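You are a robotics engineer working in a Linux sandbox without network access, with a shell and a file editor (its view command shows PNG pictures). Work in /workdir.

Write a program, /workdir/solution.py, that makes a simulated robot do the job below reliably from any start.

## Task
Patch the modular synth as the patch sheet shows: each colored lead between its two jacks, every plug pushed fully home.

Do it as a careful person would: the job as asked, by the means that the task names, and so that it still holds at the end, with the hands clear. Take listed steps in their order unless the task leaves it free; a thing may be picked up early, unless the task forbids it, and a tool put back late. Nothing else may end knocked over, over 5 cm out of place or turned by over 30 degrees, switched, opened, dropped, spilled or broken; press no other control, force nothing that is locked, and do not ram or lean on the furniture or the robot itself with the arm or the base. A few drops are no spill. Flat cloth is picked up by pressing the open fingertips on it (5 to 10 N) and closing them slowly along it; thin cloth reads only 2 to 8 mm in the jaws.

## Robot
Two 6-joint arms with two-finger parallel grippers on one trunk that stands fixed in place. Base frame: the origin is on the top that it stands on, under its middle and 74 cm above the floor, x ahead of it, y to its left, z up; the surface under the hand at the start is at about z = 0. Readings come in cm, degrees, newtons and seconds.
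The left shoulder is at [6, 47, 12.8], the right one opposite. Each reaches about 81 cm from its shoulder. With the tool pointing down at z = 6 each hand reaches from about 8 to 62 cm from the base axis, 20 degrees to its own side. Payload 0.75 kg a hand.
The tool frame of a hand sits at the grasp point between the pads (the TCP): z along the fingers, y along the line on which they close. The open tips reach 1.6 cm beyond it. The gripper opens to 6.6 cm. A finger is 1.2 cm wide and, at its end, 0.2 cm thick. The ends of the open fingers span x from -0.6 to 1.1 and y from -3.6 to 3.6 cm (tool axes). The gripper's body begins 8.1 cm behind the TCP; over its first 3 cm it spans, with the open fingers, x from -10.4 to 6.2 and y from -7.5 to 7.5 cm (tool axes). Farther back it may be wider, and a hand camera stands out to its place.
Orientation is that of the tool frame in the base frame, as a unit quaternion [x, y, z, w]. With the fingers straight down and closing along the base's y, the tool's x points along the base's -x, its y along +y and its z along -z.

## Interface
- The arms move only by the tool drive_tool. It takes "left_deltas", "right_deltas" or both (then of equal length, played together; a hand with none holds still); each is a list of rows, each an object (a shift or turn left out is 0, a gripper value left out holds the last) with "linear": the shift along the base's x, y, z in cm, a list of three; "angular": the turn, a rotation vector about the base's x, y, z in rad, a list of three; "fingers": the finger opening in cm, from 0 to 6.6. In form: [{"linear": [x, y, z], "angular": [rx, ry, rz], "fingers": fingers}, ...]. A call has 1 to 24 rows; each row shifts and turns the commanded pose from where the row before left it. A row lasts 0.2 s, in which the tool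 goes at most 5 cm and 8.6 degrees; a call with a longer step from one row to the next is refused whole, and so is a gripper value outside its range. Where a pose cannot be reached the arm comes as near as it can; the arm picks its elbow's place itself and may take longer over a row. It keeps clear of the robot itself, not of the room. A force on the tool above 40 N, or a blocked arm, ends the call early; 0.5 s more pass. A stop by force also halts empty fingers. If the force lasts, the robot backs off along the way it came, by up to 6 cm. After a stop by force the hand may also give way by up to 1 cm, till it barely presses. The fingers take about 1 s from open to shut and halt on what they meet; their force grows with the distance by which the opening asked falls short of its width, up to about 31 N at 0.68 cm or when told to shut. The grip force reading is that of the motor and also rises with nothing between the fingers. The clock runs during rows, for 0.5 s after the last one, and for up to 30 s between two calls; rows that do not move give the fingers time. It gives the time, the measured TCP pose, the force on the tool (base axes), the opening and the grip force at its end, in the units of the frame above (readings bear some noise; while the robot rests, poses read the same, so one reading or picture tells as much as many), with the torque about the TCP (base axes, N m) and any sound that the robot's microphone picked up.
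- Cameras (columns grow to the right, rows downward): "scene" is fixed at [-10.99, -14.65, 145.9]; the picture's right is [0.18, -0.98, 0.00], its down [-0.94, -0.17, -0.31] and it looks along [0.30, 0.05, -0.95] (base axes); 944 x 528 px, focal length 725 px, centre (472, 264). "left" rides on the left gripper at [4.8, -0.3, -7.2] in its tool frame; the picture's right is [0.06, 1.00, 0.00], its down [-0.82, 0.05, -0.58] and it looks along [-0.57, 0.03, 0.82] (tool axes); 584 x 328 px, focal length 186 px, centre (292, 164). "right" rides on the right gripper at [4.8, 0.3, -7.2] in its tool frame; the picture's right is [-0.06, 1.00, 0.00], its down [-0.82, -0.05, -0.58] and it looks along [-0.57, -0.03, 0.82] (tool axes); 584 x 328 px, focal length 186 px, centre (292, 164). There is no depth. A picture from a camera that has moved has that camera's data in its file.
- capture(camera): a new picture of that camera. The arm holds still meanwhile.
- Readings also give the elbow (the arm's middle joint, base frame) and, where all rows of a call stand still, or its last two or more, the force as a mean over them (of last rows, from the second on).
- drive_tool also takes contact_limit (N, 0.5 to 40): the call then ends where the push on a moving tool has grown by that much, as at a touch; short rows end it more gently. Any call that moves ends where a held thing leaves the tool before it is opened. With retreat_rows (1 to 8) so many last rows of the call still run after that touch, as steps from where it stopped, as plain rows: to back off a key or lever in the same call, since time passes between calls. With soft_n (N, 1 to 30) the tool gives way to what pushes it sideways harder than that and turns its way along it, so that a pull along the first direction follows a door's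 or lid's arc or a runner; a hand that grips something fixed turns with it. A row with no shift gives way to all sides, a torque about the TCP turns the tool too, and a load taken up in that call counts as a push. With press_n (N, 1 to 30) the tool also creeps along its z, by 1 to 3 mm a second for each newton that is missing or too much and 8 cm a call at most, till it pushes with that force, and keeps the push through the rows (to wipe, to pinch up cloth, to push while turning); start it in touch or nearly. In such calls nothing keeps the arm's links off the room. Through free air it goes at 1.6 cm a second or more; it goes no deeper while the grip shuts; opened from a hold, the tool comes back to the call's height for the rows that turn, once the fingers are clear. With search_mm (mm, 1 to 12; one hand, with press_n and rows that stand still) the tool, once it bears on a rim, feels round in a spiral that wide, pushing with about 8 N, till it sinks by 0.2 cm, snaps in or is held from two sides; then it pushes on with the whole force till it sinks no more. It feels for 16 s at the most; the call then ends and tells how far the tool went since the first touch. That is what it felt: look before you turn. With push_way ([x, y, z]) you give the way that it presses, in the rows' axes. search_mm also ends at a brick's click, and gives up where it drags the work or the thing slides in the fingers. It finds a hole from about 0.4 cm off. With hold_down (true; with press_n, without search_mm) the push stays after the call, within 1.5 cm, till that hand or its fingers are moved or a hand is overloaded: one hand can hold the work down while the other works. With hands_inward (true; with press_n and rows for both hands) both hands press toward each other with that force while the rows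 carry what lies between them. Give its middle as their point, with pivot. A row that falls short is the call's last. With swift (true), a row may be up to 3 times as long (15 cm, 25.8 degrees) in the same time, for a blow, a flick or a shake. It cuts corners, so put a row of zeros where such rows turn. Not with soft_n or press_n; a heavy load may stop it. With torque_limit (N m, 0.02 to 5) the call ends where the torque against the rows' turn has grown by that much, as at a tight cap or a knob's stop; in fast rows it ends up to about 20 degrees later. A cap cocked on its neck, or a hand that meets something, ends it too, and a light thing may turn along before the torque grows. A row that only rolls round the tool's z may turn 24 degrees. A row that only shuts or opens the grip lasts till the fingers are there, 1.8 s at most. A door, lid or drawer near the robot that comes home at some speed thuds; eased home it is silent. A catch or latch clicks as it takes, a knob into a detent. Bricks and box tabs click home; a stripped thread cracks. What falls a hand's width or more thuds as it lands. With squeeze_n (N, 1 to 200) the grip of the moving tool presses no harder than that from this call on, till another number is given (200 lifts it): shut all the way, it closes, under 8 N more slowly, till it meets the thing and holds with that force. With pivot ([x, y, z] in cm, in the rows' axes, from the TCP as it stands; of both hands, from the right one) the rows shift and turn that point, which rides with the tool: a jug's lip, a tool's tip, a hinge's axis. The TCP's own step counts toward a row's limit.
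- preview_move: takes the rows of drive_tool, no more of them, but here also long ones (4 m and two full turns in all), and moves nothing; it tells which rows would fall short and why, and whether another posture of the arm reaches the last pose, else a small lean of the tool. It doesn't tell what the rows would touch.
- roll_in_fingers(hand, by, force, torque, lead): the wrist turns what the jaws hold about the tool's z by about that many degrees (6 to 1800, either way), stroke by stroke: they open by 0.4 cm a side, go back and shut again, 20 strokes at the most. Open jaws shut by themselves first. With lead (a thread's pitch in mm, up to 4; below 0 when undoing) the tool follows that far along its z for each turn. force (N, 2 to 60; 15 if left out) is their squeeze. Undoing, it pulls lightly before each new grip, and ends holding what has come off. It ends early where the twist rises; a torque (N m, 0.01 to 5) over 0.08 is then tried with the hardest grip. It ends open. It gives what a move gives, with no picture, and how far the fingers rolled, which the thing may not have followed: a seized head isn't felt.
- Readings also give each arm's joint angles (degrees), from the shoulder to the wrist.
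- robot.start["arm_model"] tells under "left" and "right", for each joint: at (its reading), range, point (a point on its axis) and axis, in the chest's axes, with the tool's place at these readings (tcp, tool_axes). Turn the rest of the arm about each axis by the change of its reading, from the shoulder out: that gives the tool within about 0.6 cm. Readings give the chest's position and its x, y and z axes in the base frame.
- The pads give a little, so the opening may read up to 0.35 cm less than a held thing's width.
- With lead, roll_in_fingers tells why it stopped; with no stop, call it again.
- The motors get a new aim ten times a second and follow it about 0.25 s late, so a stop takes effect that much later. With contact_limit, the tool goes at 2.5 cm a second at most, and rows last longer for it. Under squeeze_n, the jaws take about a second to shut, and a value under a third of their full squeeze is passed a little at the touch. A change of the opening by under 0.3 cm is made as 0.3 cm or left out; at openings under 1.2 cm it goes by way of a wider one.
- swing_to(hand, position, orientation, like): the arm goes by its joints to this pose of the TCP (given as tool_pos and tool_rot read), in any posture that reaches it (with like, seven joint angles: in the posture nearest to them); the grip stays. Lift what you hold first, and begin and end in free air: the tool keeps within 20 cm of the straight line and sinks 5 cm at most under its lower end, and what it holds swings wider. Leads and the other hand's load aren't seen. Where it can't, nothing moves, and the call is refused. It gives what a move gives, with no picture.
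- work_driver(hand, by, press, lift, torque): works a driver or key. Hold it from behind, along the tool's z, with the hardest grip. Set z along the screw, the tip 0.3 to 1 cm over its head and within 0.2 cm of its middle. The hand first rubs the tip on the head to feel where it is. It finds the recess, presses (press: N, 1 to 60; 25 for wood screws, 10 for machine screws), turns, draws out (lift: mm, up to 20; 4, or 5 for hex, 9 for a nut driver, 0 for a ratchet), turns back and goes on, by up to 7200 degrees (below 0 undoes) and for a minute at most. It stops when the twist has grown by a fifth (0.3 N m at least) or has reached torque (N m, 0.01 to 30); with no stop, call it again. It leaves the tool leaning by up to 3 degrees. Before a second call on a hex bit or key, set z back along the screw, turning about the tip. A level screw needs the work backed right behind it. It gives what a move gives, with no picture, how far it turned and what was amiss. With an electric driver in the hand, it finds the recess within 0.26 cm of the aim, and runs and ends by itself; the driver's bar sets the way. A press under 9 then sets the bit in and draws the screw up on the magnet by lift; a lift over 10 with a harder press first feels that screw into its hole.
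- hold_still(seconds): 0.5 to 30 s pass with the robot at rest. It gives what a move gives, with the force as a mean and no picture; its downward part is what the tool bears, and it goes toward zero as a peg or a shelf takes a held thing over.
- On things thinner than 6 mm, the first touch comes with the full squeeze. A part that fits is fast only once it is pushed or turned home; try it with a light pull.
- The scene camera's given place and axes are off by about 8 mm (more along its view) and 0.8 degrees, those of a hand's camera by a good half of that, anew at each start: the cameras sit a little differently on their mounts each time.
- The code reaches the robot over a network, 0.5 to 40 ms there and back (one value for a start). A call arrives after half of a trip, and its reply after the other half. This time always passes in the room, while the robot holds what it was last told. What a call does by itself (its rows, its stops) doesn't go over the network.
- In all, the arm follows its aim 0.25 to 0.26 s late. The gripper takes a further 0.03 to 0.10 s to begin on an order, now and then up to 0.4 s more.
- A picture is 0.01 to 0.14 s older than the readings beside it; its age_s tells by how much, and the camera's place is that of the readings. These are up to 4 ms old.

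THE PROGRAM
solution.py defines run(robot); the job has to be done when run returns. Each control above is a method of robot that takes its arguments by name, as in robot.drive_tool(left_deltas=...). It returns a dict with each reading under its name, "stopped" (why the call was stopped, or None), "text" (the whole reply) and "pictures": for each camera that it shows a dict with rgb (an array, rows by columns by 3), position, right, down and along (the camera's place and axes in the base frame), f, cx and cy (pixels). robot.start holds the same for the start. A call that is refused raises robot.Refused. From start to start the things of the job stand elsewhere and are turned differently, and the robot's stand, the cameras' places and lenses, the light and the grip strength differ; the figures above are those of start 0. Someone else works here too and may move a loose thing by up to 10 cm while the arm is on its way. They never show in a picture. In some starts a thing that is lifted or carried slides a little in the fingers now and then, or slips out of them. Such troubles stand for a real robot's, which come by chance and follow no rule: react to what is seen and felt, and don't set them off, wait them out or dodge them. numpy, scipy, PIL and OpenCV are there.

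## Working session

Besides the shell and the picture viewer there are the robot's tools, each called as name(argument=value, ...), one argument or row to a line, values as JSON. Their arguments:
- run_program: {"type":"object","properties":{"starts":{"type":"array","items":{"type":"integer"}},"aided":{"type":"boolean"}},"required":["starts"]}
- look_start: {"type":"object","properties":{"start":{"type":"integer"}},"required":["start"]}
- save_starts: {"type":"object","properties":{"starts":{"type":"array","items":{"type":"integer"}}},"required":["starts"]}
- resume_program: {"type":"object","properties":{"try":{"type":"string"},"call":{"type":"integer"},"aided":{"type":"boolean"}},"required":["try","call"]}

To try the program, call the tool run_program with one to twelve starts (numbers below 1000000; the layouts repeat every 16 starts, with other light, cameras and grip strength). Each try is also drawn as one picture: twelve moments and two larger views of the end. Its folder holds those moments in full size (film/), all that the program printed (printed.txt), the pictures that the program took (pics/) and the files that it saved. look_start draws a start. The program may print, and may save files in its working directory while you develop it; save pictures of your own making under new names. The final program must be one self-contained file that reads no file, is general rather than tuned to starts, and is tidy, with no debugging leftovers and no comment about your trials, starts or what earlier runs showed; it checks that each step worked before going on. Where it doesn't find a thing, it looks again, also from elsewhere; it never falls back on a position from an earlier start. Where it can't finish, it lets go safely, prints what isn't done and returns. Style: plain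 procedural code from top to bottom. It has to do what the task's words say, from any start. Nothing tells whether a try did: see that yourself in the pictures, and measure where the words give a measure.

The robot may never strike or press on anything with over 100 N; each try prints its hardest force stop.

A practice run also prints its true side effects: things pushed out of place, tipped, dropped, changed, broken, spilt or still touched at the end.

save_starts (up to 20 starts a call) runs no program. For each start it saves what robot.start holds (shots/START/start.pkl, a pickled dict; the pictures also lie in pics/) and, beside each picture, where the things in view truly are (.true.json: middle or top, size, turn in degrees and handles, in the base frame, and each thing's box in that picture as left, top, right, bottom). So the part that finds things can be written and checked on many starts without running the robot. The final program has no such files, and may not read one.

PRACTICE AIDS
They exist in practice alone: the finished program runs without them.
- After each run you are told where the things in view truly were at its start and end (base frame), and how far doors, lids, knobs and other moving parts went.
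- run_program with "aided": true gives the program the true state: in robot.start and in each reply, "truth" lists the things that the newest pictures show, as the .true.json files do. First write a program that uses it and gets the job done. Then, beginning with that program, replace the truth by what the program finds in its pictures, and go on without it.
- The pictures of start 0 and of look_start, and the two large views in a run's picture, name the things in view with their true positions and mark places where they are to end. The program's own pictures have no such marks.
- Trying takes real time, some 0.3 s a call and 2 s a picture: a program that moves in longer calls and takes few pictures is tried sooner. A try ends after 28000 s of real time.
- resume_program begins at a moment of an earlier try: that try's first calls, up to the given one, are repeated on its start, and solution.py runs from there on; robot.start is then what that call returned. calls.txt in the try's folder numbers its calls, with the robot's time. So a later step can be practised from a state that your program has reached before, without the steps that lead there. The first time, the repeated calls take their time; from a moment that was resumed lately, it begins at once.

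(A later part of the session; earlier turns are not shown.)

```bash
cd /workdir && cat src/c_panel.py src/d_plugs.py
```

```text
def look(hand):
    """A picture from the hand, with the camera's calibrated pose in the base frame."""
    picture = S['robot'].capture(camera=hand)['pictures'][hand]
    view = {key: picture[key] for key in ('rgb', 'f', 'cx', 'cy')}
    view.update(hand=hand, read=read_joints(hand), width=opening(hand))
    view['pose'] = camera(hand, view['read'])
    return view


def project(view, points, pose=None):
    place, axes = pose or view['pose']
    local = (points - place) @ axes
    return local[..., :2] / np.maximum(local[..., 2:], 1e-3) * view['f'] + [view['cx'] - .5, view['cy'] - .5]


def ray(view, pixel):
    return view['pose'][1] @ unit([pixel[0] + .5 - view['cx'], pixel[1] + .5 - view['cy'], view['f']])


def sample(image, pixels):
    """Values of an image between its pixels; NaN outside it."""
    where = np.clip(pixels, -10, 5000).astype('f4')
    values = cv2.remap(image, where if where.ndim == 3 else where.reshape(1, -1, 2), None, cv2.INTER_LINEAR,
                       borderValue=(np.nan,) * 4)
    return values.reshape(pixels.shape[:-1] + image.shape[2:])


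def contrast(image, size):
    """The image's detail up to that size, with strong and weak contrast brought nearer to each other."""
    known = np.isfinite(image).astype('f4')
    fine, broad = [cv2.GaussianBlur(np.nan_to_num(image), (0, 0), s) / (cv2.GaussianBlur(known, (0, 0), s) + 1e-6)
                   for s in (size / 5, size)]
    return np.tanh((fine - broad) / .2) * known


def panel_drawing(eye, step, scale, yaw):
    """The panel from above as an eye at that place sees it, in logarithms of brightness."""
    rows, columns = 2 * int(12 / step), 2 * int(23 / step)
    image = np.full((2 * rows, 2 * columns), -.3, 'f4')
    size = 2 * scale / step

    def pixel(p):
        return np.round([columns - .5, rows - .5] - size * (np.array(p) @ rz(yaw)[:2, :2].T)[..., ::-1]).astype(int)

    boxes = [(-9.1, 9.1, -18.5, 18.5, -1.2), (-8.3, 6.3, -17.5, 17.5, 0)]
    for x0, x1, y0, y1, value in boxes + [(-8.3, 6.3, y, y, -1.) for y in (-10.5, -3.5, 3.5, 10.5)]:
        cv2.fillConvexPoly(image, pixel([(x0, y0), (x0, y1), (x1, y1), (x1, y0)]), value)
    for jack in JACKS.values():
        cv2.circle(image, tuple(pixel(jack)), int(RING_RADIUS * size), -.8, -1)
    for knob in KNOBS:
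        top = knob + (knob - eye[:2]) * 1.3 / max(eye[2] - 1.3, 1)
        cv2.line(image, tuple(pixel(knob)), tuple(pixel(top)), -1.2, int(2 * KNOB_RADIUS * size))
    return cv2.resize(image, (columns, rows), interpolation=cv2.INTER_AREA)


def match_panel(view, pose, reach, yaws, scales, step):
    """Camera poses in the panel frame under which the picture best matches the panel's drawing, best first."""
    place, axes = pose
    rows, columns = int((12 + reach) / step), int((23 + reach) / step)
    x, y = np.meshgrid((rows - .5 - np.arange(2 * rows)) * step, (columns - .5 - np.arange(2 * columns)) * step,
                       indexing='ij')
    ground = np.stack([x, y, 0 * x], -1)
    flat = sample(np.log(view['rgb'].astype('f4').mean(2) + 12), project(view, ground, pose))
    flat = contrast(flat, 1 / step) * np.clip(2.5 * place[2] / np.linalg.norm(ground - place, axis=2), 0, 1)
    found = []
    for yaw in yaws:
        for scale in scales:
            drawing = contrast(panel_drawing(place, step, scale, yaw), 1 / step)
            score = cv2.matchTemplate(flat.astype('f4'), drawing, cv2.TM_CCORR) / scale
            at = np.unravel_index(score.argmax(), score.shape)
            shift = np.r_[((np.array(score.shape) - 1) / 2 - at) * step, 0]
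            found.append((score[at], (rz(-yaw) @ (place - shift) / scale, rz(-yaw) @ axes)))
    return [pose for _, pose in sorted(found, key=lambda item: -item[0])]


def panel_marks(eye):
    """Points on the panel's edges and lines: place, way to the brighter side, and kind (a jack's number, or less)."""
    marks = []
    for number, jack in enumerate(JACKS.values()):
        marks += [(jack + RING_RADIUS * way, way, number) for way in (rz(a)[:2, 0] for a in np.arange(16) * 22.5)]
    for x in np.arange(-7.9, 6.1, .5):
        marks += [((x, y), (0, 1), -1) for y in (-10.5, -3.5, 3.5, 10.5)]
        marks += [((x, 17.46 * s), (0, -s), -2) for s in (-1, 1)]
    for y in np.arange(-17, 17.1, .5):
        marks.append(((-8.31, y), (1, 0), -2))
        sight = (6.3, y) + np.linspace(0, min(1, 1.5 / eye[2]), 8)[:, None, None] * (eye[:2] - (6.3, y))
        if np.linalg.norm(sight - KNOBS, axis=2).min() > KNOB_RADIUS + .3:
            marks.append(((6.31, y), (-1, 0), -2))
    for knob in KNOBS[np.linalg.norm(eye[:2] - KNOBS, axis=1) > .5 * eye[2]]:
        ways = [rz(bearing(eye[:2] - knob) + a)[:2, 0] for a in (-56, -28, 0, 28, 56)]
        marks += [(knob + KNOB_RADIUS * way, way, -2) for way in ways]
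    places, ways, kinds = zip(*marks)
    return np.c_[places, np.zeros(len(marks))], np.c_[ways, np.zeros(len(marks))], np.array(kinds)


def fit_marks(view, pose, marks, spread, spans):
    """Pulls a camera pose onto the edges seen near the marks.

    Gives the pose, its information matrix, the number of jacks that fit and the share of marks that fit.
    """
    grey = cv2.GaussianBlur(view['rgb'].astype('f4').mean(2), (0, 0), .6)
    places, ways, kinds = marks
    place, axes = pose
    prior = np.repeat([spread ** -2, (spread / 35) ** -2], 3)
    offsets = np.arange(-14, 14.1, .5)
    every = np.arange(len(places))
    for span in spans:
        pixels, along, across = [project(view, places + .01 * d, (place, axes))
                                 for d in (0, np.cross(UP, ways), ways)]
        normal = (along - pixels)[:, ::-1] * [1, -1]
        normal /= np.linalg.norm(normal, axis=1)[:, None] + 1e-9
        gain = ((across - pixels) * normal).sum(1) / .01
        normal, gain = normal * np.sign(gain)[:, None], np.abs(gain)
        profile = sample(grey, pixels[:, None] + offsets[:, None] * normal[:, None])
        before, middle, after, at = profile[:, :-6], profile[:, 3:-3], profile[:, 6:], offsets[3:-3]
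        level = np.fmax.reduce(profile[:, 18:-18], axis=1)[:, None] + 15
        strength = np.nan_to_num(np.where(kinds[:, None] == -1, 2 * (np.minimum(before, after) - middle),
                                          profile[:, 4:-2] - profile[:, 2:-4] + .3 * (after - before)) / level)
        peaks = (strength >= np.roll(strength, -1, 1)) & (strength > np.roll(strength, 1, 1))
        reach = np.clip(gain * span, 1.2, 11)[:, None]
        score = np.minimum(strength, .3) * peaks * (np.abs(at) <= reach) * np.exp(-.5 * (at / reach) ** 2)
        best = np.clip(score.argmax(1), 1, len(at) - 2)
        a, b, c = (strength[every, best + k] for k in (-1, 0, 1))
        seen = (np.isfinite(profile[:, 22:-22]).all(1) & (gain > 1.3) & (level[:, 0] > 50)
                & ((places - place) @ axes[:, 2] > 2))
        used = seen & (score[every, best] > .06)
        edges = (pixels + (at[best] + .25 * (a - c) / np.minimum(a - 2 * b + c, -1e-6))[:, None] * normal)[used]
        noise = .35 + .03 * gain[used]
        for _ in range(4):
            misses = [((project(view, places[used], (place + d[:3], turn(d[3:]) @ axes)) - edges)
                       * normal[used]).sum(1) for d in np.vstack([np.zeros(6), np.eye(6) * 1e-4])]
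            miss, slope = misses[0], (np.array(misses[1:]) - misses[0]) / 1e-4
            weight = .25 / (noise * (1 + (miss / (noise + .4 * gain[used] * (span - .2))) ** 2 / 2)) ** 2
            information = slope * weight @ slope.T
            gone = np.r_[place - pose[0], turn_of(axes @ pose[1].T)]
            step = np.linalg.solve(information + np.diag(prior), -slope @ (weight * miss) - prior * gone)
            place, axes = place + step[:3], turn(step[3:]) @ axes
    good = kinds[used][np.abs(miss) < 2 * noise]
    return (place, axes), information, np.sum(np.bincount(good[good >= 0]) >= 10), len(good) / max(seen.sum(), 1)


def slope_of(miss_of, state):
    miss = miss_of(state)
    return miss, np.transpose([(miss_of(state + d) - miss) / 1e-3 for d in np.eye(len(state)) * 1e-3])


def learn(miss_of, noise):
    """Updates the estimate of the synth's place and the arms' errors by one measurement (a Kalman step)."""
    start, doubt = S['state'], S['doubt']
    state = start
    for _ in range(3):
        miss, slope = slope_of(miss_of, state)
        gain = doubt @ slope.T @ np.linalg.inv(slope @ doubt @ slope.T + noise)
        state = start - gain @ (miss + slope @ (start - state))
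    S['state'], S['doubt'] = state, doubt - gain @ slope @ doubt


def eye_over_panel(view, state=None):
    origin, axes = panel(state)
    place, tilt = camera(view['hand'], view['read'], state)
    return axes.T @ (place - origin), axes.T @ tilt


def find_panel(view, expected, wide):
    """The best fit of the camera's pose near the expected one or, with wide, anywhere; None unless it is good."""
    def fit(guess, spread=2., spans=(.9, .9, .7, .7, .5, .3, .2, .2)):
        return fit_marks(view, guess, panel_marks(guess[0]), spread, spans)

    def merit(found):
        return found[3] * (found[2] + 10)

    def good(found):
        return found[3] > .62 and found[2] >= (6 if wide else 2)

    best = fit(expected, .5, (.4, .3, .2, .2))
    if wide or not good(best):
        search = (26, range(-40, 41, 4), (.94, 1.03), .3) if wide else (
            3, (-5, -2.5, 0, 2.5, 5), (.9, .95, 1, 1.05, 1.11), .2)
        best = max([best] + [fit(pose) for pose in match_panel(view, expected, *search)[:3]], key=merit)
    # The modules look alike, so a match may be off by one.
    rival = max((fit((best[0][0] + [0, shift, 0], best[0][1])) for shift in (-7, -3.5, 3.5, 7)), key=merit)
    best = rival if merit(rival) > 1.18 * merit(best) and rival[2] > 3 else best
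    return best if good(best) else None


def track_panel(view, wide=False, note=True):
    """Finds the panel in a picture. Sets the picture's pose by it and, with note, learns from it."""
    expected = eye_over_panel(view)
    found = find_panel(view, expected, wide) if expected[0][2] > 1.5 else None
    if found is None:
        return False
    pose, information, jacks, share = found

    def miss_of(state):
        place, axes = eye_over_panel(view, state)
        return np.r_[place - pose[0], turn_of(axes @ pose[1].T)]

    miss, slope = slope_of(miss_of, S['state'])
    moved = np.any(np.abs(miss[:2]) > 1.2 + 3 * np.sqrt(np.diag(slope @ S['doubt'] @ slope.T))[:2])
    dev('      track', wide, jacks, share, miss[:3], np.degrees(miss[3:]))
    if note and moved:
        dev('!! moved', miss[:2])
        if jacks < 4:
            return False
        S['doubt'][:3], S['doubt'][:, :3] = 0, 0
        S['doubt'][:3, :3] = np.diag([20., 20., 30.]) ** 2
    if note:
        learn(miss_of, np.linalg.inv(information + np.eye(6)) + np.diag(np.repeat([.12, .005], 3) ** 2))
    origin, axes = panel()
    view['pose'] = origin + axes @ pose[0], axes @ pose[1]
    return True


def look_for_panel(hand):
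    """A picture from the hand, by which the synth's place is brought up to date; tells also whether it showed."""
    view = look(hand)
    return view, track_panel(view) or track_panel(view, wide=True)


def learn_fingertips(hand, views):
    """Calibrates the camera's mount on the corners of the open fingers, which stay put from picture to picture."""
    grey = np.percentile([v['rgb'].mean(2) for v in views], 70, axis=0).astype('f4')
    view = views[0]
    for side in (-1, 1):
        corner = TIP_CORNER + [0, side * 3.38, 0]
        guess = project(view, corner, mount(hand))
        grid = guess + np.stack(np.meshgrid(*[np.arange(-32, 32, .25)] * 2), -1)
        patch = sample(grey, grid)
        dark = patch < (np.percentile(patch, 5) + np.percentile(patch, 70)) / 2
        _, labels, stats, _ = cv2.connectedComponentsWithStats(dark.astype('u1'))
        if len(stats) < 2:
            continue
        finger = grid[labels == 1 + stats[1:, 4].argmax()]
        seen = finger[np.argmax(finger @ [-.62 * side, -.78])]
        if np.abs(seen - guess).max() < 30:
            learn(lambda state: project(view, corner, mount(hand, state)) - seen, np.eye(2) * .8 ** 2)


def facing(heading, lean):
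    """The tool's axes with the fingers dipping by `lean` below the level and the camera underneath."""
    return rz(heading) @ ry(lean) @ frame([1, 0, 0], [0, 0, -1])


def aimed(hand, target, distance, axes, tilt=14):
    """The posture with these axes from which the camera sees the target that many degrees above its middle."""
    place, eye = mount(hand)
    sight = axes @ eye @ [0, -np.sin(np.radians(tilt)), np.cos(np.radians(tilt))]
    return inverse(hand, target - distance * sight - axes @ place, axes)


def calibrate(hand):
    """Views the panel from several sides; tells whether it was found often enough."""
    side, views, found = SIDE[hand], [], 0
    for y, distance, heading, lean, roll in ((4, 27, 0, 96, 0), (6, 22, 45, 75, 0), (9, 20, 10, 105, 20), (4, 21, 80, 92, 0),
                                             (7, 19, 15, 70, -22), (-3, 20, 30, 58, 15), (8, 17, 5, 55, 0),
                                             (2, 26, 50, 85, 0)):
        axes = facing(S['state'][2] - side * heading, lean) @ rz(side * roll)
        goal = aimed(hand, on_panel(-2, side * y), distance, axes)
        if goal is not None and clearance(hand, goal, 6.6) > 2.5 and travel(hand, goal, 6.6):
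            views.append(look(hand))
            found += (found > 0 and track_panel(views[-1])) or track_panel(views[-1], wide=True)
    if len(views) > 2:
        learn_fingertips(hand, views)
    return found >= 3


def begin(robot):
    start = robot.start
    S.update(robot=robot, reading=start, standing={}, home={}, held={}, seen={}, colour=None, sheet=None, mount={}, aim={}, white={},
             slack={hand: np.zeros(6) for hand in HANDS}, state=np.r_[31., np.zeros(26)],
             doubt=np.diag(np.r_[20, 20, 30, [1.6, .9, .9, 2.4, 2.2, 2.6, .45, .45, .45, .45, .45, .45] * 2] ** 2))
    for hand in HANDS:
        picture = start['pictures'][hand]
        axes = Rotation.from_quat(start[hand + '_tool_rot']).as_matrix()
        eye = Rotation.from_matrix(np.c_[picture['right'], picture['down'], picture['along']]).as_matrix()
        S['mount'][hand] = axes.T @ np.subtract(picture['position'], start[hand + '_tool_pos']), axes.T @ eye
        rgb = picture['rgb'].reshape(-1, 3).astype('f4')
        grey = rgb[(rgb.min(1) > .55 * rgb.max(1)) & (rgb.min(1) > 45) & (rgb.max(1) < 245)]
        S['white'][hand] = np.median(grey / grey[:, 1:2], axis=0)
        anchor(hand)
        # The fingertips lie within millimetres of where they are read, which ties the joints' offsets together.
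        q = read_joints(hand)
        learn(lambda state: forward(hand, q + errors(hand, state)[:6])[0] - forward(hand, q)[0], .7 ** 2 * np.eye(3))


def tint(view, colour):
    """How much each pixel looks like that colour's plastic, from 0 to 1, allowing for deep shade and glare."""
    if colour not in view:
        rgb = cv2.GaussianBlur(view['rgb'].astype('f4') / S['white'][view['hand']], (0, 0), .7)
        hue, saturation, value = cv2.split(cv2.cvtColor(rgb, cv2.COLOR_RGB2HSV))
        middle, spread, least = COLOURS[colour]
        spread = spread + 14 * np.clip(1 - value / 110, 0, 1)
        least = least - .2 * np.clip((view['rgb'].max(2) - 230.) / 15, 0, 1)
        view[colour] = (np.clip((spread - np.abs(wrap(hue - middle))) / 4 + .5, 0, 1)
                        * np.clip((saturation - least) / .25 + .5, 0, 1) * np.clip(saturation * value / 5 - .8, 0, 1)
                        ).astype('f4')
    return view[colour]


def plug_outline():
    """Groups of points on a plug's edges (along the pin, sideways, toward the eye), with normals and weights."""
    groups = []
    for side in (-1, 1):
        for back, front, r0, r1, weight in ((-3, -2, .695, .695, .8), (-1.8, -.8, .695, .685, 1), (-4.1, -3.4, .29, .46, .5),
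                                            (.5, 1.4, .315, .315, .6), (1.6, 2.5, .315, .315, .8)):
            groups.append((np.linspace([back, side * r0, 0], [front, side * r1, 0], 4), [0, side, 0], weight))
        arc = np.radians(np.linspace(10, 50, 4) * side)
        for along, radius, weight in ((-BODY_END, .695, 1), (-COLLAR, .675, 1.2), (0, .675, .5)):
            groups.append((np.c_[np.full(4, along), radius * np.sin(arc), radius * np.cos(arc)], [1, 0, 0], weight))
    tip = [[PIN - .11, -.1, .15], [PIN - .05, -.03, .15], [PIN - .05, .03, .15], [PIN - .11, .1, .15]]
    points, normals, weights = (np.array(column, float) for column in zip(*groups, (tip, [1, 0, 0], 1.2)))
    return points, normals[:, None], weights / weights.sum()


def plug_patches():
    """Points on and around a plug, their part's number, and how much each part counts for or against its colour."""
    body = [(s, u, .4) for s in np.linspace(-2.8, -.8, 5) for u in (-.45, 0, .45)]
    tail = [(s, 0, 0) for s in (-3.6, -4, -4.5, -5)]
    beside = [(s, u, 0) for s in (-2.8, -2.2, -1.5, -.9) for u in (-1, 1)]
    neck = [(s, u, 0) for s in (-4.2, -4.8) for u in (-.65, .65)]
    front = [(-.2, u, .5) for u in (-.4, 0, .4)] + [(s, 0, 0) for s in (.4, 1.2, 2)]
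    parts = body, tail, beside, neck, front
    member = np.repeat(np.eye(5), [len(part) for part in parts], axis=0)
    return np.vstack(parts), member / member.sum(0), np.array([.72, .28, -.48, -.2, -.42])


OUTLINE, PATCHES = plug_outline(), plug_patches()


def plug_axes(view, roots, ways):
    toward = view['pose'][0] - roots
    toward -= ways * np.sum(toward * ways, axis=1, keepdims=True)
    toward /= np.linalg.norm(toward, axis=1, keepdims=True) + 1e-9
    return np.stack([ways, np.cross(toward, ways), toward], 1)


def plug_parts(view, colour, roots, ways):
    """For each of many plug poses, how much of the colour shows on each of its parts."""
    shown = sample(tint(view, colour), project(view, roots[:, None] + PATCHES[0] @ plug_axes(view, roots, ways)))
    return np.nan_to_num(shown, nan=.25) @ PATCHES[1]


def plug_quality(view, colour, plug, strict=False):
    """How clearly a picture shows the plug in that pose, from 0 to 1; with strict, also its outline and cord."""
    body, tail, beside, neck, front = plug_parts(view, colour, plug[0][None], plug[1][None])[0]
    return min(body, 1.1 - front, *((tail + .4, 1.1 - beside, 1.3 - neck) if strict else (1.6 - beside,)))


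def plug_score(view, colour, roots, ways, pixels=.7):
    """How well colours and edges (compared that many pixels to either side) agree with each of many plug poses.

    Edges are measured in linear light, where blur does not shift them toward their dark side.
    """
    if 'light' not in view:
        view['light'] = cv2.GaussianBlur((100 * (view['rgb'] / 100.) ** 2.2).astype('f4'), (0, 0), .5)
    points, normals, weights = OUTLINE
    axes = plug_axes(view, roots, ways)
    step = (pixels / view['f'] * np.linalg.norm(view['pose'][0] - roots, axis=1))[:, None, None, None] * normals
    inner, outer = [sample(view['light'], project(view, roots[:, None] + p.reshape(len(roots), -1, 3) @ axes))
                    .reshape(len(roots), -1, 4, 3).mean(2) for p in (points - step, points + step)]
    level = np.median(np.nan_to_num(np.linalg.norm(inner + outer, axis=2)), axis=0)
    edges = np.nan_to_num(np.linalg.norm(inner - outer, axis=2)) / (level + 25)
    colours = plug_parts(view, colour, roots, ways) @ PATCHES[2]
    return np.interp(pixels, (1, 2), (.2, .6)) * colours + edges / (edges + .2) @ weights


def climb(score_of, spread, rounds):
    """The best-scoring numbers near zero, by drawing from a cloud that closes in on the best ones."""
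    chance = np.random.default_rng(1)
    mean, shape = np.zeros(len(spread)), np.diag(spread) ** 2
    for k in range(rounds):
        tries = chance.multivariate_normal(mean, shape, 300 if k else 1200)
        tries[0] = mean
        best = tries[np.argsort(-score_of(tries, k))[:30]]
        shape = .25 * shape + .75 * (best - mean).T @ (best - mean) / len(best) + 1e-8 * np.eye(len(mean))
        mean = best.mean(0)
    return mean


def fit_plug(views, colour, plug, spread, penalty, rounds=16):
    """The plug's pose that suits the pictures best, and how clearly the last one shows it.

    The search starts within `spread` of the given pose: across the line of sight, along it, and in direction.
    """
    sight = frame(middle_of(plug) - views[-1]['pose'][0], np.array([.36, .48, .8]))
    turns = frame(plug[1], np.array([.8, .36, .48]))[:, :2]

    def poses(tries):
        ways = plug[1] + tries[..., 3:] @ turns.T
        ways /= np.linalg.norm(ways, axis=-1, keepdims=True)
        return middle_of(plug) + tries[..., :3] @ sight.T + GRIP_AT * ways, ways

    def score_of(tries, k):
        return sum(plug_score(v, colour, *poses(tries), max(3 - k / 3, .7)) for v in views) - penalty(*poses(tries))

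    found = poses(climb(score_of, np.repeat(spread, (2, 1, 2)), rounds))
    return found, plug_quality(views[-1], colour, found)


def over_floor(roots, ways):
    """How high each plug's lowest point is over the table or the panel."""
    origin, axes = panel()
    floor = PANEL_Z * np.all(np.abs((roots - 1.5 * ways - origin) @ axes)[..., :2] < [9.2, 18.5], axis=-1)
    rise, belly = ways[..., 2], .7 * np.sqrt(1.0001 - ways[..., 2] ** 2)
    return roots[..., 2] - floor + np.min([PIN * rise - .1, -belly, -BODY_END * rise - belly], axis=0)


def unrest(roots, ways):
    """A penalty for poses in which a plug does not rest on anything, or does not lie flat."""
    gap = over_floor(roots, ways)
    return np.minimum(.1 * gap ** 2, .06) + .1 * np.clip(-gap - .6, 0, 20) + np.minimum(ways[:, 2] ** 2, .03)


def slant(roots, ways):
    """A penalty for poses in which a plug does not hang or stand pin down."""
    return .15 * (1 + ways[:, 2])


def seated(jack):
    """A penalty for poses in which a plug's pin is not in that jack; the deeper it sits, the less it can lean."""
    def stray(roots, ways):
        entry = roots + ways * (roots[:, 2:] - PANEL_Z) - jack_point(jack)
        stiffness = np.interp(roots[:, 2] - PANEL_Z, (.6, 1.8), (20, 2))
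        return .5 * np.sum(entry[:, :2] ** 2, axis=1) + stiffness * np.sum(ways[:, :2] ** 2, axis=1)

    return stray


def unhidden(view, pixels):
    """Which of these pixels lie in the picture and clear of the hand's own fingers."""
    (x0, y0), (x1, y1) = project(view, TIP_CORNER + np.outer([-.5, .5], [0, view['width'], 0]), mount(view['hand']))
    x, y = pixels[..., 0], pixels[..., 1]
    outward = np.maximum(x0 - x, x - x1)
    below = y - np.where(x < view['cx'], y0, y1)
    return ((below < np.minimum(.28 * outward, 34) - 2) | (outward < .15 * np.maximum(below, 0) - 2)) & (
        (x > 0) & (x < 2 * view['cx'] - 1) & (y > 0) & (y < 2 * view['cy'] - 1))


def believable(view, plug):
    """Whether a plug could be seen there: on the table, side on, unhidden, and not a spot printed on the sheet."""
    eye, middle = view['pose'][0], middle_of(plug)
    sight = unit(middle - eye)
    if S['sheet'] is not None:
        origin, axes = S['sheet']
        start, way = (eye - origin) @ axes, sight @ axes
        hit = start - way * start[2] / min(way[2], -1e-3)
        if 0 < hit[0] < 31 and abs(hit[1]) < 21 and np.linalg.norm(hit - start) < 1.35 * np.linalg.norm(middle - eye):
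            return False
    return (0 < middle[0] < 66 and abs(middle[1]) < 68 and -1.5 < over_floor(*plug) < 16 and abs(sight @ plug[1]) < .87
            and sight[2] < -.1 and 7 < np.linalg.norm(middle - eye) < 52
            and room_distance(middle[None])[0] > -.3
            and unhidden(view, project(view, plug[0] - np.outer([.2, 3.4], plug[1]))).all())


def spot_plugs(view, colour, penalty=unrest):
    """The loose plugs of that colour in a picture, the clearest first. One that lies on the table is well lit."""
    lit = cv2.blur(view['rgb'].max(2), (3, 3)) > .5 * np.percentile(view['rgb'][..., 1], 75) * (penalty is unrest)
    thickness = cv2.distanceTransform((lit * tint(view, colour) > .5).astype('u1'), cv2.DIST_L2, 5)
    thickness = cv2.GaussianBlur(thickness, (0, 0), 1)
    rows, columns = np.nonzero((thickness >= cv2.dilate(thickness, np.ones((7, 7)))) & (thickness > 1.8))
    chance, eye, seeds = np.random.default_rng(0), view['pose'][0], []
    for k in np.argsort(-thickness[rows, columns])[:60]:
        sight = ray(view, (columns[k], rows[k]))
        ranges = .7 * view['f'] / thickness[rows[k], columns[k]] / (sight @ view['pose'][1][:, 2])
        ranges *= np.exp(chance.normal(0, .2, 1500))
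        ways = chance.normal(0, 1, (1500, 3))
        if sight[2] < -.2:
            ranges[:600], ways[:600, 2] = (.7 - eye[2]) / sight[2], 0
        ways /= np.linalg.norm(ways, axis=1, keepdims=True)
        roots = eye + ranges[:, None] * sight + chance.uniform(1.1, 2.7, (1500, 1)) * ways
        scores = plug_parts(view, colour, roots, ways) @ PATCHES[2] - penalty(roots, ways) - (np.abs(ways @ sight) > .85)
        seed = roots[scores.argmax()], ways[scores.argmax()]
        if scores.max() > .5 and 0 < seed[0][0] < 70 and abs(seed[0][1]) < 72 and seed[0][2] < 22 and sight[2] < -.05:
            seeds.append((scores.max(), seed))
    found = []
    for _, plug in sorted(seeds, key=lambda seed: -seed[0])[:8]:
        if all(np.linalg.norm(np.cross(middle_of(p) - eye, unit(middle_of(plug) - eye))) > 1.3 for _, p in found):
            plug = fit_plug([view], colour, plug, (.15, .05 * np.linalg.norm(plug[0] - eye), .15), penalty, 12)[0]
            quality = plug_quality(view, colour, plug, strict=True)
            if quality > .72 and believable(view, plug):
                found.append((quality, plug))
    return [plug for _, plug in sorted(found, key=lambda item: -item[0])]
```

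```bash
cd /workdir && cat src/e_sheet.py src/g_patch.py src/h_run.py; cat src/z_dev.py; cat ed.py
```

```text
def sheet_points(places, marks):
    """Where marks on the card's face (up its slope, to the left) lie for each place of its foot (x, y, yaw)."""
    c, s = np.cos(np.radians(places[:, 2:])), np.sin(np.radians(places[:, 2:]))
    back, left = marks[:, 0] * np.sin(SHEET_LEAN), marks[:, 1]
    return np.stack([places[:, :1] + c * back - s * left, places[:, 1:2] + s * back + c * left,
                     marks[:, 0] * np.cos(SHEET_LEAN) + 0 * c], -1)


def read_sheet(views):
    """Finds the sheet and reads which two jacks each colour joins; None unless the reading is unambiguous."""
    dots = np.vstack([list(JACKS.values()), KNOBS]) * SHEET_SCALE + [SHEET_MIDDLE, 0]
    marks = np.vstack([dots, dots + [1.2, .7], dots - [1.3, .3], dots + [0, 1.4], dots - [0, 1.4]])
    inks = [np.log(cv2.GaussianBlur((v['rgb'] / S['white'][v['hand']]).min(2), (0, 0), 1) + 15).astype('f4')
            for v in views]

    def score_of(places):
        score = 0
        for view, ink in zip(views, inks):
            pixels = project(view, sheet_points(places, marks))
            values = np.where(unhidden(view, pixels), sample(ink, pixels), np.nan).reshape(len(places), 5, -1)
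            score = score + np.nan_to_num(np.tanh(values[:, 1:] - values[:, :1])).mean((1, 2))
        return score

    seeds = []
    for yaw in range(-21, 22, 3):
        grid = np.stack(np.meshgrid(np.arange(40, 59, .7), np.arange(-24, 24, .6), [yaw]), -1).reshape(-1, 3)
        scores = score_of(grid)
        seeds.append((scores.max(), tuple(grid[scores.argmax()])))
    places = np.array([seed + climb(lambda tries, k: score_of(seed + tries), (.5, .4, 2), 6)
                       for _, seed in sorted(seeds)[-3:]])
    place = places[score_of(places).argmax()]
    dev('sheet', place, score_of(places) / len(views))
    ring = np.array([rz(a)[:2, 0] for a in range(0, 360, 45)]) * .4
    spots = sheet_points(place[None], (dots[:len(JACKS), None] + ring).reshape(-1, 2)).reshape(len(JACKS), -1, 3)
    shown = [unhidden(view, project(view, spots)) for view in views]
    patch = {}
    for colour in COLOURS:
        cover = sum(np.nan_to_num(sample(tint(v, colour), project(v, spots))) * s for v, s in zip(views, shown)).sum(1)
        cover = cover / np.maximum(np.sum(shown, axis=(0, 2)), 4)
        first, second, third = np.argsort(-cover)[:3]
        if cover[second] < cover[third] + .4:
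            return None
        patch[colour] = sorted((list(JACKS)[k] for k in (first, second)), key=lambda jack: -JACKS[jack][1])
    if len({jack for pair in patch.values() for jack in pair}) < 2 * len(patch):
        return None
    S['sheet'] = np.r_[place[:2], 0], rz(place[2]) @ ry(np.degrees(SHEET_LEAN) - 90)
    return patch


def view_sheet(hand, heading, aside):
    for distance in (33, 29, 25):
        target = np.array([55, S['state'][1] / 2 + aside, 13])
        goal = aimed(hand, target, distance, facing(-SIDE[hand] * heading, 28), 25)
        if goal is not None and clearance(hand, goal, 6.6) > 2.5 and travel(hand, goal, 6.6):
            return [look(hand)]
    return []


def upright_pose(held, root, heading, tilt=0):
    """The tool's pose that stands the held plug with its pin's root at that point, its cord tilted ahead."""
    axes = rz(heading) @ ry(tilt) @ frame(-UP, [1, 0, 0]) @ frame(held[1], UP).T
    return root - axes @ held[0], axes


def push_pose(jack, height, heading):
    """The tool's pose with the fingers' lowest corners on the jack's axis, that high over the panel."""
    axes = facing(heading, 35)
    return jack_point(jack) + height * UP + .12 * rz(heading)[:, 0] - axes @ TIP_CORNER, axes


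def tilted(hand, root, heading, tilt):
    """The posture that holds the plug there with its cord tilted ahead by as much of `tilt` as the arm allows."""
    postures = (inverse(hand, *upright_pose(S['held'][hand], root, heading, tilt * share), 2.5 * (share == 0))
                for share in (1, .7, .35, 0))
    return next((q for q in postures if q is not None), None)


def plan_heading(hand, jack):
    """The cost of the best way for the tool to face at a jack, and that way (None where this arm has none).

    The hand has to keep off the other plugs, and its camera has to see past them.
    """
    held, best = S['held'].get(hand, USUAL_GRIP), (1000, None)
    others = np.reshape([jack_point(j) for j in S['standing'] if j != jack], (-1, 3))
    for angle in np.arange(-80, 81, 5):
        heading = S['state'][2] + angle
        poses = [upright_pose(held, jack_point(jack) + z * UP, heading) for z in (1.6, 8)]
        postures = [inverse(hand, *pose) for pose in poses + [push_pose(jack, BODY_END, heading)]]
        if any(q is None for q in postures):
            continue
        middles, radii, _ = map(np.concatenate, zip(*[arm_spheres(hand, q, 2.6) for q in postures]))
        to_plugs, to_cords = [(room_distance(middles, jack, cords) - radii).min() for cords in (False, True)]
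        sight = rod_distance(others, jack_point(jack), jack_point(jack) - 13 * rz(heading)[:, 0]).min(initial=9)
        cost = (abs(angle + 15 * SIDE[hand]) * .3 + 15 * max(1.4 - to_plugs, 0) + 15 * max(.6 - to_cords, 0)
                + 30 * max(2.6 - sight, 0) + max(28 - postures[0][4], 0) + max(60 - postures[0][2], 0) * .5)
        if to_plugs > 0 and cost < best[0]:
            best = cost, heading
    return best


def bring(hand, jack, heading):
    """Takes the held plug over its jack, and one in the other hand aside, with the cord tilted ahead to lie back."""
    other = OTHER[hand]
    for holder in list(S['held']):
        if tool(holder)[0][2] < 16:
            slide(holder, tool(holder)[0] * [1, 1, 0] + 17 * UP)
    goal = tilted(hand, jack_point(jack) + rz(heading) @ [-1.5, 0, 10], heading, 35)
    if other not in S['held']:
        return park(other) and travel(hand, goal, speed=10, height=20)
    for aside, angle in ((17, 30), (20, 40), (23, 50), (15, 55)):
        spot = on_panel(-3, JACKS[jack][1] + SIDE[other] * aside, 13)
        if together({hand: goal, other: tilted(other, spot, S['state'][2] - SIDE[other] * angle, 35)}):
            return True
    return False


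def height_in(view, jack, colour, guess):
    """How high the root of the pin stands over its jack in that picture, or None if no plug shows there."""
    plug, quality = fit_plug([view], colour, (jack_point(jack) + guess * UP, -UP), (.5, .2, .05), seated(jack), 12)
    dev('   stands', jack, plug[0] - jack_point(jack), plug[1], quality)
    return plug[0][2] - PANEL_Z if quality > .6 else None


def look_at_panel(hand):
    view = look(hand)
    track_panel(view, note=False)
    return view


def line_up(hand, jack, heading):
    """Brings the held plug down over a jack, measuring both the plug and the panel; tells whether that worked."""
    views, found = [], False
    for back, aside, height, tilt in ((3, 0, 5, 22), (2, .6, 3.8, 14), (1, -.6, 2.8, 7), (0, 0, 2, 0)):
        q = tilted(hand, jack_point(jack) + rz(heading) @ [-back, aside, height + PIN], heading, tilt)
        if q is None or clearance(hand, q, skip=jack) < 0 or not slide(hand, *forward(hand, q), 7):
            dev('!! line_up blocked', q)
            return False
        views.append(look(hand))
        found |= track_panel(views[-1]) or (not found and track_panel(views[-1], wide=True))
    return check_grip(hand, views) and firm(hand) and found


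def approach(hand, base, axes, tip):
    """Brings the pin's tip to just over a point. It always comes from above, so the joints trail in the same way."""
    aim = base
    for attempt in range(6):
        for height in (1.8, 1.2, .75, .35):
            if not slide(hand, aim + height * UP - axes @ tip, axes, 4):
                return False
        view = look_at_panel(hand)
        sight = mount(hand)[1].T @ (tip - mount(hand)[0])
        error = np.clip(view['pose'][0] + view['pose'][1] @ sight - spot_of(hand, tip), -.3, .3)
        offset = (spot_of(hand, tip) + error - base) * [1, 1, 0]
        dev('   approach', offset, error)
        if np.linalg.norm(offset) < .1 + .02 * attempt:
            break
        aim = aim - .55 * offset
    return True


def poke(hand, base, tip):
    """Lowers the held plug in short steps till it meets resistance; gives how deep its tip gets below base."""
    for _ in range(10):
        depth = (base - spot_of(hand, tip))[2]
        dev('   poke', spot_of(hand, tip) - base, S['reading'][hand + '_wrist_force'])
        if depth > 1.55 or upthrust(hand) > 7 + 2 * max(depth, 0) or not slide(hand, tool(hand)[0] - .3 * UP, speed=2):
            break
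    return depth


def insert(hand, jack, heading):
    """Stands the held plug in a jack and lets go of it; tells whether that worked.

    It aims a little short, since a tip that meets the rim is pushed ahead. A plug that a cord hides from the
    camera counts as in once it has twice been felt to sink deep.
    """
    sunk = 0
    for short in (.12, .12, .3, -.05, .45, -.2):
        if not line_up(hand, jack, heading):
            return False
        base, tip = jack_point(jack) - short * rz(heading)[:, 0], tip_of(S['held'][hand])
        axes = upright_pose(S['held'][hand], base, heading)[1]
        if not approach(hand, base, axes, tip):
            return False
        depth = poke(hand, base, tip)
        if depth > .6:
            height = height_in(look_at_panel(hand), jack, S['colour'], PIN - depth)
            sunk += depth > 1.5
            if sunk > 1 if height is None else height < PIN - .6:
                let_go(hand)
                S['standing'][jack] = S['colour']
                return True
        slide(hand, base + 1.5 * UP - axes @ tip, axes, 4)
    return False


def bear_down(hand, base, axes, most):
    """Pushes the fingertips down toward `base` harder and harder, till the plug under them sits on its jack."""
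    was_low = False
    for force in range(3, most, 4):
        target = base + ((spot_of(hand, TIP_CORNER) - base)[2] - .45) * UP
        q = inverse(hand, target - axes @ TIP_CORNER, axes, 2.5)
        if q is None:
            break
        points, turns, _ = chain(hand, q)
        torque = np.sum(np.cross(target - points, -UP) * turns, axis=1) / 100
        lead = GIVE * force * torque + play(hand, q) * np.sign(torque)
        through = drive({hand: [forward(hand, q - errors(hand)[:6] + lead)] * 2})
        offset = spot_of(hand, TIP_CORNER) - base
        dev('   bear', force, offset, S['reading'][hand + '_wrist_force'], opening(hand))
        if not through or np.hypot(*offset[:2]) > .8 or offset[2] < BODY_END - .7 or (was_low and upthrust(hand) > 20):
            break
        was_low = offset[2] < BODY_END + .36


def stand_before(hand, jack, heading, rise=0):
    point, axes = push_pose(jack, BODY_END + 2.6 + rise, heading)
    return travel(hand, inverse(hand, point - (3.5 + rise) * rz(heading)[:, 0], axes, 2.5), 2.6, 12, OVER_LOOPS)


def gauge(hand, jack, heading, guess):
    """How high the plug in that jack stands, seen from before it or else from aside; None if no plug shows."""
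    for aside, rise in ((0, 0), (-18, 1.5), (18, 1.5), (0, 3.5)):
        if stand_before(hand, jack, heading + aside * SIDE[hand], rise):
            height = height_in(look_for_panel(hand)[0], jack, S['colour'], guess)
            if height is not None:
                return height
    return None


def push_home(hand, jack):
    """Closes the fingers round the cord and pushes on the plug's shoulder; tells whether it is seen to be home."""
    heading = plan_heading(hand, jack)[1]
    if heading is None or not park(OTHER[hand]):
        return False
    ahead = rz(heading)[:, 0]
    for pushes in range(4):
        height = gauge(hand, jack, heading, .3 if pushes else 1.2)
        S['home'][jack] = height is not None and height < (.11 if pushes < 2 else .2)
        if S['home'][jack] or height is None or pushes == 3:
            break
        point, axes = push_pose(jack, height + BODY_END + .6, heading)
        in_line = np.linalg.norm((tool(hand)[0] - point + 3.5 * ahead)[:2]) < .8
        if (in_line or stand_before(hand, jack, heading)) and slide(hand, point, axes, 5):
            settle(hand, point, axes, .1, TIP_CORNER)
            grip(hand, .5)
            bear_down(hand, jack_point(jack) + .12 * ahead, axes, 32 + 2 * pushes)
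            slide(hand, *push_pose(jack, max(spot_of(hand, TIP_CORNER)[2] - PANEL_Z, BODY_END) + .8, heading), 4)
            let_go(hand)
            slide(hand, push_pose(jack, BODY_END + 2, heading)[0] - 2.5 * ahead, axes, 6)
    slide(hand, tool(hand)[0] - 4 * ahead + 4 * UP)
    if height is None:
        del S['standing'][jack]
    dev('home', jack, height)
    snap()
    return S['home'][jack]


def plug_in(hand, jack):
    """Takes the held plug to a jack, following the synth if that is moved, and stands it there; tells if that worked."""
    for _ in range(3):
        aim, heading = jack_point(jack), plan_heading(hand, jack)[1]
        dev('heading', hand, jack, heading)
        if heading is None or not bring(hand, jack, heading):
            return False
        look_for_panel(hand)
        if np.linalg.norm(jack_point(jack) - aim) < 1.5:
            break
    snap()
    if not insert(hand, jack, heading):
        return False
    ahead = rz(heading)[:, 0]
    slide(hand, tool(hand)[0] - 3.5 * ahead + 1.5 * UP, speed=5)
    slide(hand, tool(hand)[0] - 4 * ahead + 4 * UP)
    return True


def take_back(hand, jack):
    """Draws a plug out of its jack again, so that its lead can be lifted by it; tells whether that worked."""
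    colour = S['standing'].pop(jack)
    if park(OTHER[hand]) and pick(hand, (jack_point(jack) + 1.2 * UP, -UP), seated(jack)):
        return True
    S['standing'][jack] = colour
    return False


def advance(colour, pair):
    """Takes the step that the lead's state calls for; tells whether both its plugs are home after it."""
    jacks, hands = dict(zip(HANDS, pair)), dict(zip(pair, HANDS))
    held, vacant = list(S['held']), [jack for jack in pair if jack not in S['standing']]
    loose = [jack for jack in pair if jack not in vacant and not S['home'].get(jack)]
    checkpoint('%s %s %s' % (colour, held, vacant))
    if not vacant:
        return all(push_home(hands[jack], jack) for jack in sorted(loose, key=lambda j: tool(hands[j])[0][2]))
    if len(held) == len(vacant):
        hand = min(held, key=firm)
        if not any(firm(hand) and plug_in(hand, jacks[hand] if jacks[hand] in vacant else vacant[0]) for _ in range(2)):
            lay_down(hand)
    elif held:
        if not hand_over(held[0]):
            lay_down(held[0])
    elif not any(take_back(hands[jack], jack) for jack in loose):
        any(pick(hand, plug) for hand, plug in search(colour))
    return False


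def patch_lead(colour, pair):
    """Works on a lead till both its plugs are home, or leaves the hands empty; tells whether they are home."""
    S.update(colour=colour, snags=0)
    for _ in range(24):
        try:
            if S['reading']['time'] < PATIENCE and S['snags'] < 2 and advance(colour, pair):
                return True
        except (InterruptedError, S['robot'].Refused):
            continue
    empty_hands()
    return False


def empty_hands():
    while S['held']:
        try:
            lay_down(min(S['held'], key=lambda hand: tool(hand)[0][2]))
        except (InterruptedError, S['robot'].Refused):
            continue


def in_sight(view, jack):
    """Whether the plug in that jack is near the camera and neither behind a finger nor behind another plug."""
    eye, points = view['pose'][0], jack_point(jack) + np.outer([.2, 1.5, 3], UP)
    others = np.array([jack_point(j) + z * UP for j in S['standing'] if j != jack for z in (1, 2, 3)]).reshape(-1, 3)
    return (np.linalg.norm(points[1] - eye) < 25 and unhidden(view, project(view, points)).all()
            and all(np.all(rod_distance(others, eye, point) > 1.3) for point in points))


def inspect():
    """Looks along the panel from before the synth, and unmarks the plugs that are seen not to be home any more."""
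    heights = {jack: [] for jack in S['standing']}
    for hand, y in (('left', 13), ('left', 7), ('left', 1), ('right', -2), ('right', -8), ('right', -13)):
        goals = [aimed(hand, on_panel(-3, y, 1), 20, facing(S['state'][2] - SIDE[hand] * aside, 52), 18)
                 for aside in (10, 25, 40, 55)]
        if park(OTHER[hand]) and any(q is not None and clearance(hand, q, 6.6) > 2
                                     and travel(hand, q, 6.6, height=OVER_LOOPS) for q in goals):
            view = look(hand)
            if track_panel(view, note=False):
                for jack in heights:
                    if in_sight(view, jack):
                        heights[jack].append(height_in(view, jack, S['standing'][jack], .3))
    dev('inspected', heights)
    for jack, seen in heights.items():
        if len(seen) > 1 and all(height is None or height > .3 for height in seen):
            S['home'][jack] = False


def study():
    """Calibrates both arms on the synth and reads the sheet; gives the patch, or None."""
    views = []
    for hand in HANDS:
        park(OTHER[hand])
        if not any(calibrate(hand) for _ in range(3)):
            return None
        views += view_sheet(hand, 30, 0)
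    patch = read_sheet(views)
    for hand, heading, aside in (('right', 15, -10), ('left', 15, 10), ('left', 40, -8), ('right', 40, 8)):
        if patch is None and park(OTHER[hand]):
            views += view_sheet(hand, heading, aside)
            patch = read_sheet(views)
    dev(patch)
    return patch


def plan_order(patch):
    """An order of the leads in which no plug bars the way to a later one; else the far row and wide leads first."""
    def precedence(colour):
        (x0, y0), (x1, y1) = (JACKS[jack] for jack in patch[colour])
        return -x0 - x1, y1 - y0, -y0

    @functools.lru_cache(None)
    def trouble(colour, earlier):
        S['home'] = {jack: True for c in earlier for jack in patch[c]}
        S['standing'] = {jack: c for c in earlier | {colour} for jack in patch[c]}
        screened = any(JACKS[near][0] < JACKS[far][0] and abs(JACKS[near][1] - JACKS[far][1]) < 4
                       for near in S['home'] for far in patch[colour])
        costs = [plan_heading(hand, jack)[0] for hand, jack in zip(HANDS, patch[colour])]
        return 1000 * screened + sum(max(cost - 17, 0) for cost in costs) * (5 + len(earlier))

    order = min(itertools.permutations(sorted(patch, key=precedence)),
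                key=lambda order: sum(trouble(colour, frozenset(order[:k])) for k, colour in enumerate(order)))
    S.update(standing={}, home={})
    dev('order', order)
    return order


def run(robot):
    begin(robot)
    patch = study()
    if patch is None:
        print('Not done: the synth or its patch sheet could not be made out, so no lead is patched.')
        patch = {}
    undone = order = plan_order(patch)
    for _ in range(3):
        if undone:
            for colour in undone:
                patch_lead(colour, patch[colour])
            checkpoint('inspect')
            inspect()
            undone = [colour for colour in order if not all(S['home'].get(jack) for jack in patch[colour])]
    for hand in HANDS:
        park(hand)
    for colour in undone:
        print('Not done: the %s lead is not seen to be home in %s and %s.' % (colour, *patch[colour]))
    snap()


import pickle, glob, os, time
LOG=[]; CALLS=[0]; MAXCK=70
def fmt(a):
    if isinstance(a,np.ndarray): return np.array2string(a,precision=2,suppress_small=True,max_line_width=300)
    if isinstance(a,(float,np.floating)): return '%.2f'%a
    if isinstance(a,(tuple,list)): return '('+' '.join(fmt(b) for b in a)+')'
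    return str(a)
def dev(*a):
    with open('dev.txt','a') as f: f.write('[%d %.0fs] '%(CALLS[0],S['reading']['time'])+' '.join(fmt(b) for b in a)+'\n')
def snap(): S['robot'].capture(camera='scene')
class Spy:
    def __init__(s,r): s.r=r; s.start=r.start; s.Refused=r.Refused
    def __getattr__(s,n):
        def call(**k):
            if n=='drive_tool': inject(k)
            r=getattr(s.r,n)(**k); CALLS[0]+=1
            if n=='capture': LOG.append(dict(call=CALLS[0],cam=k['camera'],truth=r.get('truth'),state=S['state'].copy(),reading={a:b for a,b in S['reading'].items() if a not in('pictures','truth')},held=dict(S['held']),white=S['white'],colour=S['colour'],sheet=S['sheet'],standing=dict(S['standing']),mount=S['mount'],pic={a:b for a,b in r['pictures'][k['camera']].items() if a!='rgb'}))
            else:
                extra=[l for l in r['text'].split('\n') if l.strip() and not l.startswith(('left','right','chest','time','truth','stops so far'))]
                if extra: dev('   >>',str(extra)[:400])
            return r
        return call
def checkpoint(tag):
    dev('== checkpoint',tag)
    if os.path.exists('/workdir/STOP'): raise SystemError('stop')
    S['cks']=S.get('cks',0)+1
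    if S['cks']>MAXCK: raise SystemError('too many steps')
    os.makedirs('ck',exist_ok=True)
    pickle.dump({k:v for k,v in S.items() if k!='robot' and k!='reading'}|{'key':key_of(S['reading']),'calls':CALLS[0]},open('ck/%04d.pkl'%CALLS[0],'wb'))
    pickle.dump(LOG,open('log.pkl','wb'))
def key_of(r): return np.r_[r['left_tool_pos'],r['right_tool_pos'],r['time']/20]
_begin=begin
def begin(robot):
    robot=Spy(robot)
    if robot.start.get('time',1)==0: return _begin(robot)
    now=robot.start if 'left_tool_pos' in robot.start else robot.r.hold_still(seconds=0.5)
    cks=[pickle.load(open(f,'rb')) for f in sorted(glob.glob('/workdir/runs/*/ck/*.pkl'))[-600:]]
    ck=min(cks[::-1],key=lambda c:np.abs(c['key']-key_of(now)).max())
    ck.setdefault('home',{j:True for j,c in ck['standing'].items() if c in ck.get('done',[])})
    S.update(ck); S.update(robot=robot,reading=now,resumed=True); CALLS[0]=ck['calls']+(now is not robot.start)
    dev('resumed',np.abs(ck['key']-key_of(now)).max())
_run=run
def run(robot):
    try: _run(robot)
    finally: pickle.dump(LOG,open('log.pkl','wb'))
_dev=dev
def dev(*a):
    _dev(*a)
    TROUBLE[0]+={'!! lost':1,'laid down':1,'search':.12,'   nothing hangs':.3,'   in hand':.06}.get(a[0] if isinstance(a[0],str) else '',0)
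    if TROUBLE[0]>MAXT: raise SystemError('trouble')
    if os.path.exists('/workdir/STOP') or S['reading']['time']>LIMIT: raise SystemError('stop')
LIMIT=2300; TROUBLE=[0]; MAXT=16

_study=study; _plan=plan_order
def study():
    if 'patch' not in S: S['patch']=_study()
    return S['patch']
def plan_order(patch):
    if 'order' not in S: S['order']=_plan(patch)
    return S['order']

import sys,json
FAULTS=json.load(open('/workdir/faults.json')).get(os.getcwd().split('start')[-1],[]) if os.path.exists('/workdir/faults.json') else []
def inject(k):
    names=set(); f=sys._getframe()
    while f: names.add(f.f_code.co_name); f=f.f_back
    done=S.setdefault('faults',[])
    for i,(colour,func,held,what,at) in enumerate(FAULTS):
        if i in done or colour!=S['colour'] or func not in names or held!=len(S['held']): continue
        if what=='shift':
            S['state']=S['state']+np.r_[at,np.zeros(24)]; done.append(i); _dev('!! FAULT shift'); return
        hands=[h for h in S['held'] if (h+'_deltas' in k)==(what=='moving')]
        rows=next(v for a,v in k.items() if a.endswith('_deltas'))
        if not hands or len(rows)<4 or func=='hand_over' and names&{'park','watch','pick'}: continue
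        h=hands[0]; n=max(int(at*len(rows)),1); n=min(n,16)
        for a in list(k):
            if a.endswith('_deltas'): k[a]=k[a][:n]+[{}]*8
        k.setdefault(h+'_deltas',[{}]*(n+8))
        k[h+'_deltas'][n]={'fingers':2.6}; k[h+'_deltas'][n+4]={'fingers':0}
        done.append(i); _dev('!! FAULT',func,h); return
def sub(f,a,b,n=1):
    f='/workdir/src/'+f+'.py'
    s=open(f).read(); assert s.count(a)>=1,(f,a); assert n!=1 or s.count(a)==1,(f,a,s.count(a)); open(f,'w').write(s.replace(a,b))
def put(f,name,text):
    """replace the top-level function `name` by text"""
    import re
    f='/workdir/src/'+f+'.py'
    s=open(f).read(); a=s.index('def '+name+'(')
    m=re.search(r'\n\n\n(?=\S)',s[a:]); b=a+m.start()+1 if m else len(s)
    text=text.strip('\n')
    s=s[:a]+text+'\n'+s[b:] if text else (s[:a]+s[b+2:] if m else s[:a].rstrip('\n')+'\n')
    open(f,'w').write(s)
```

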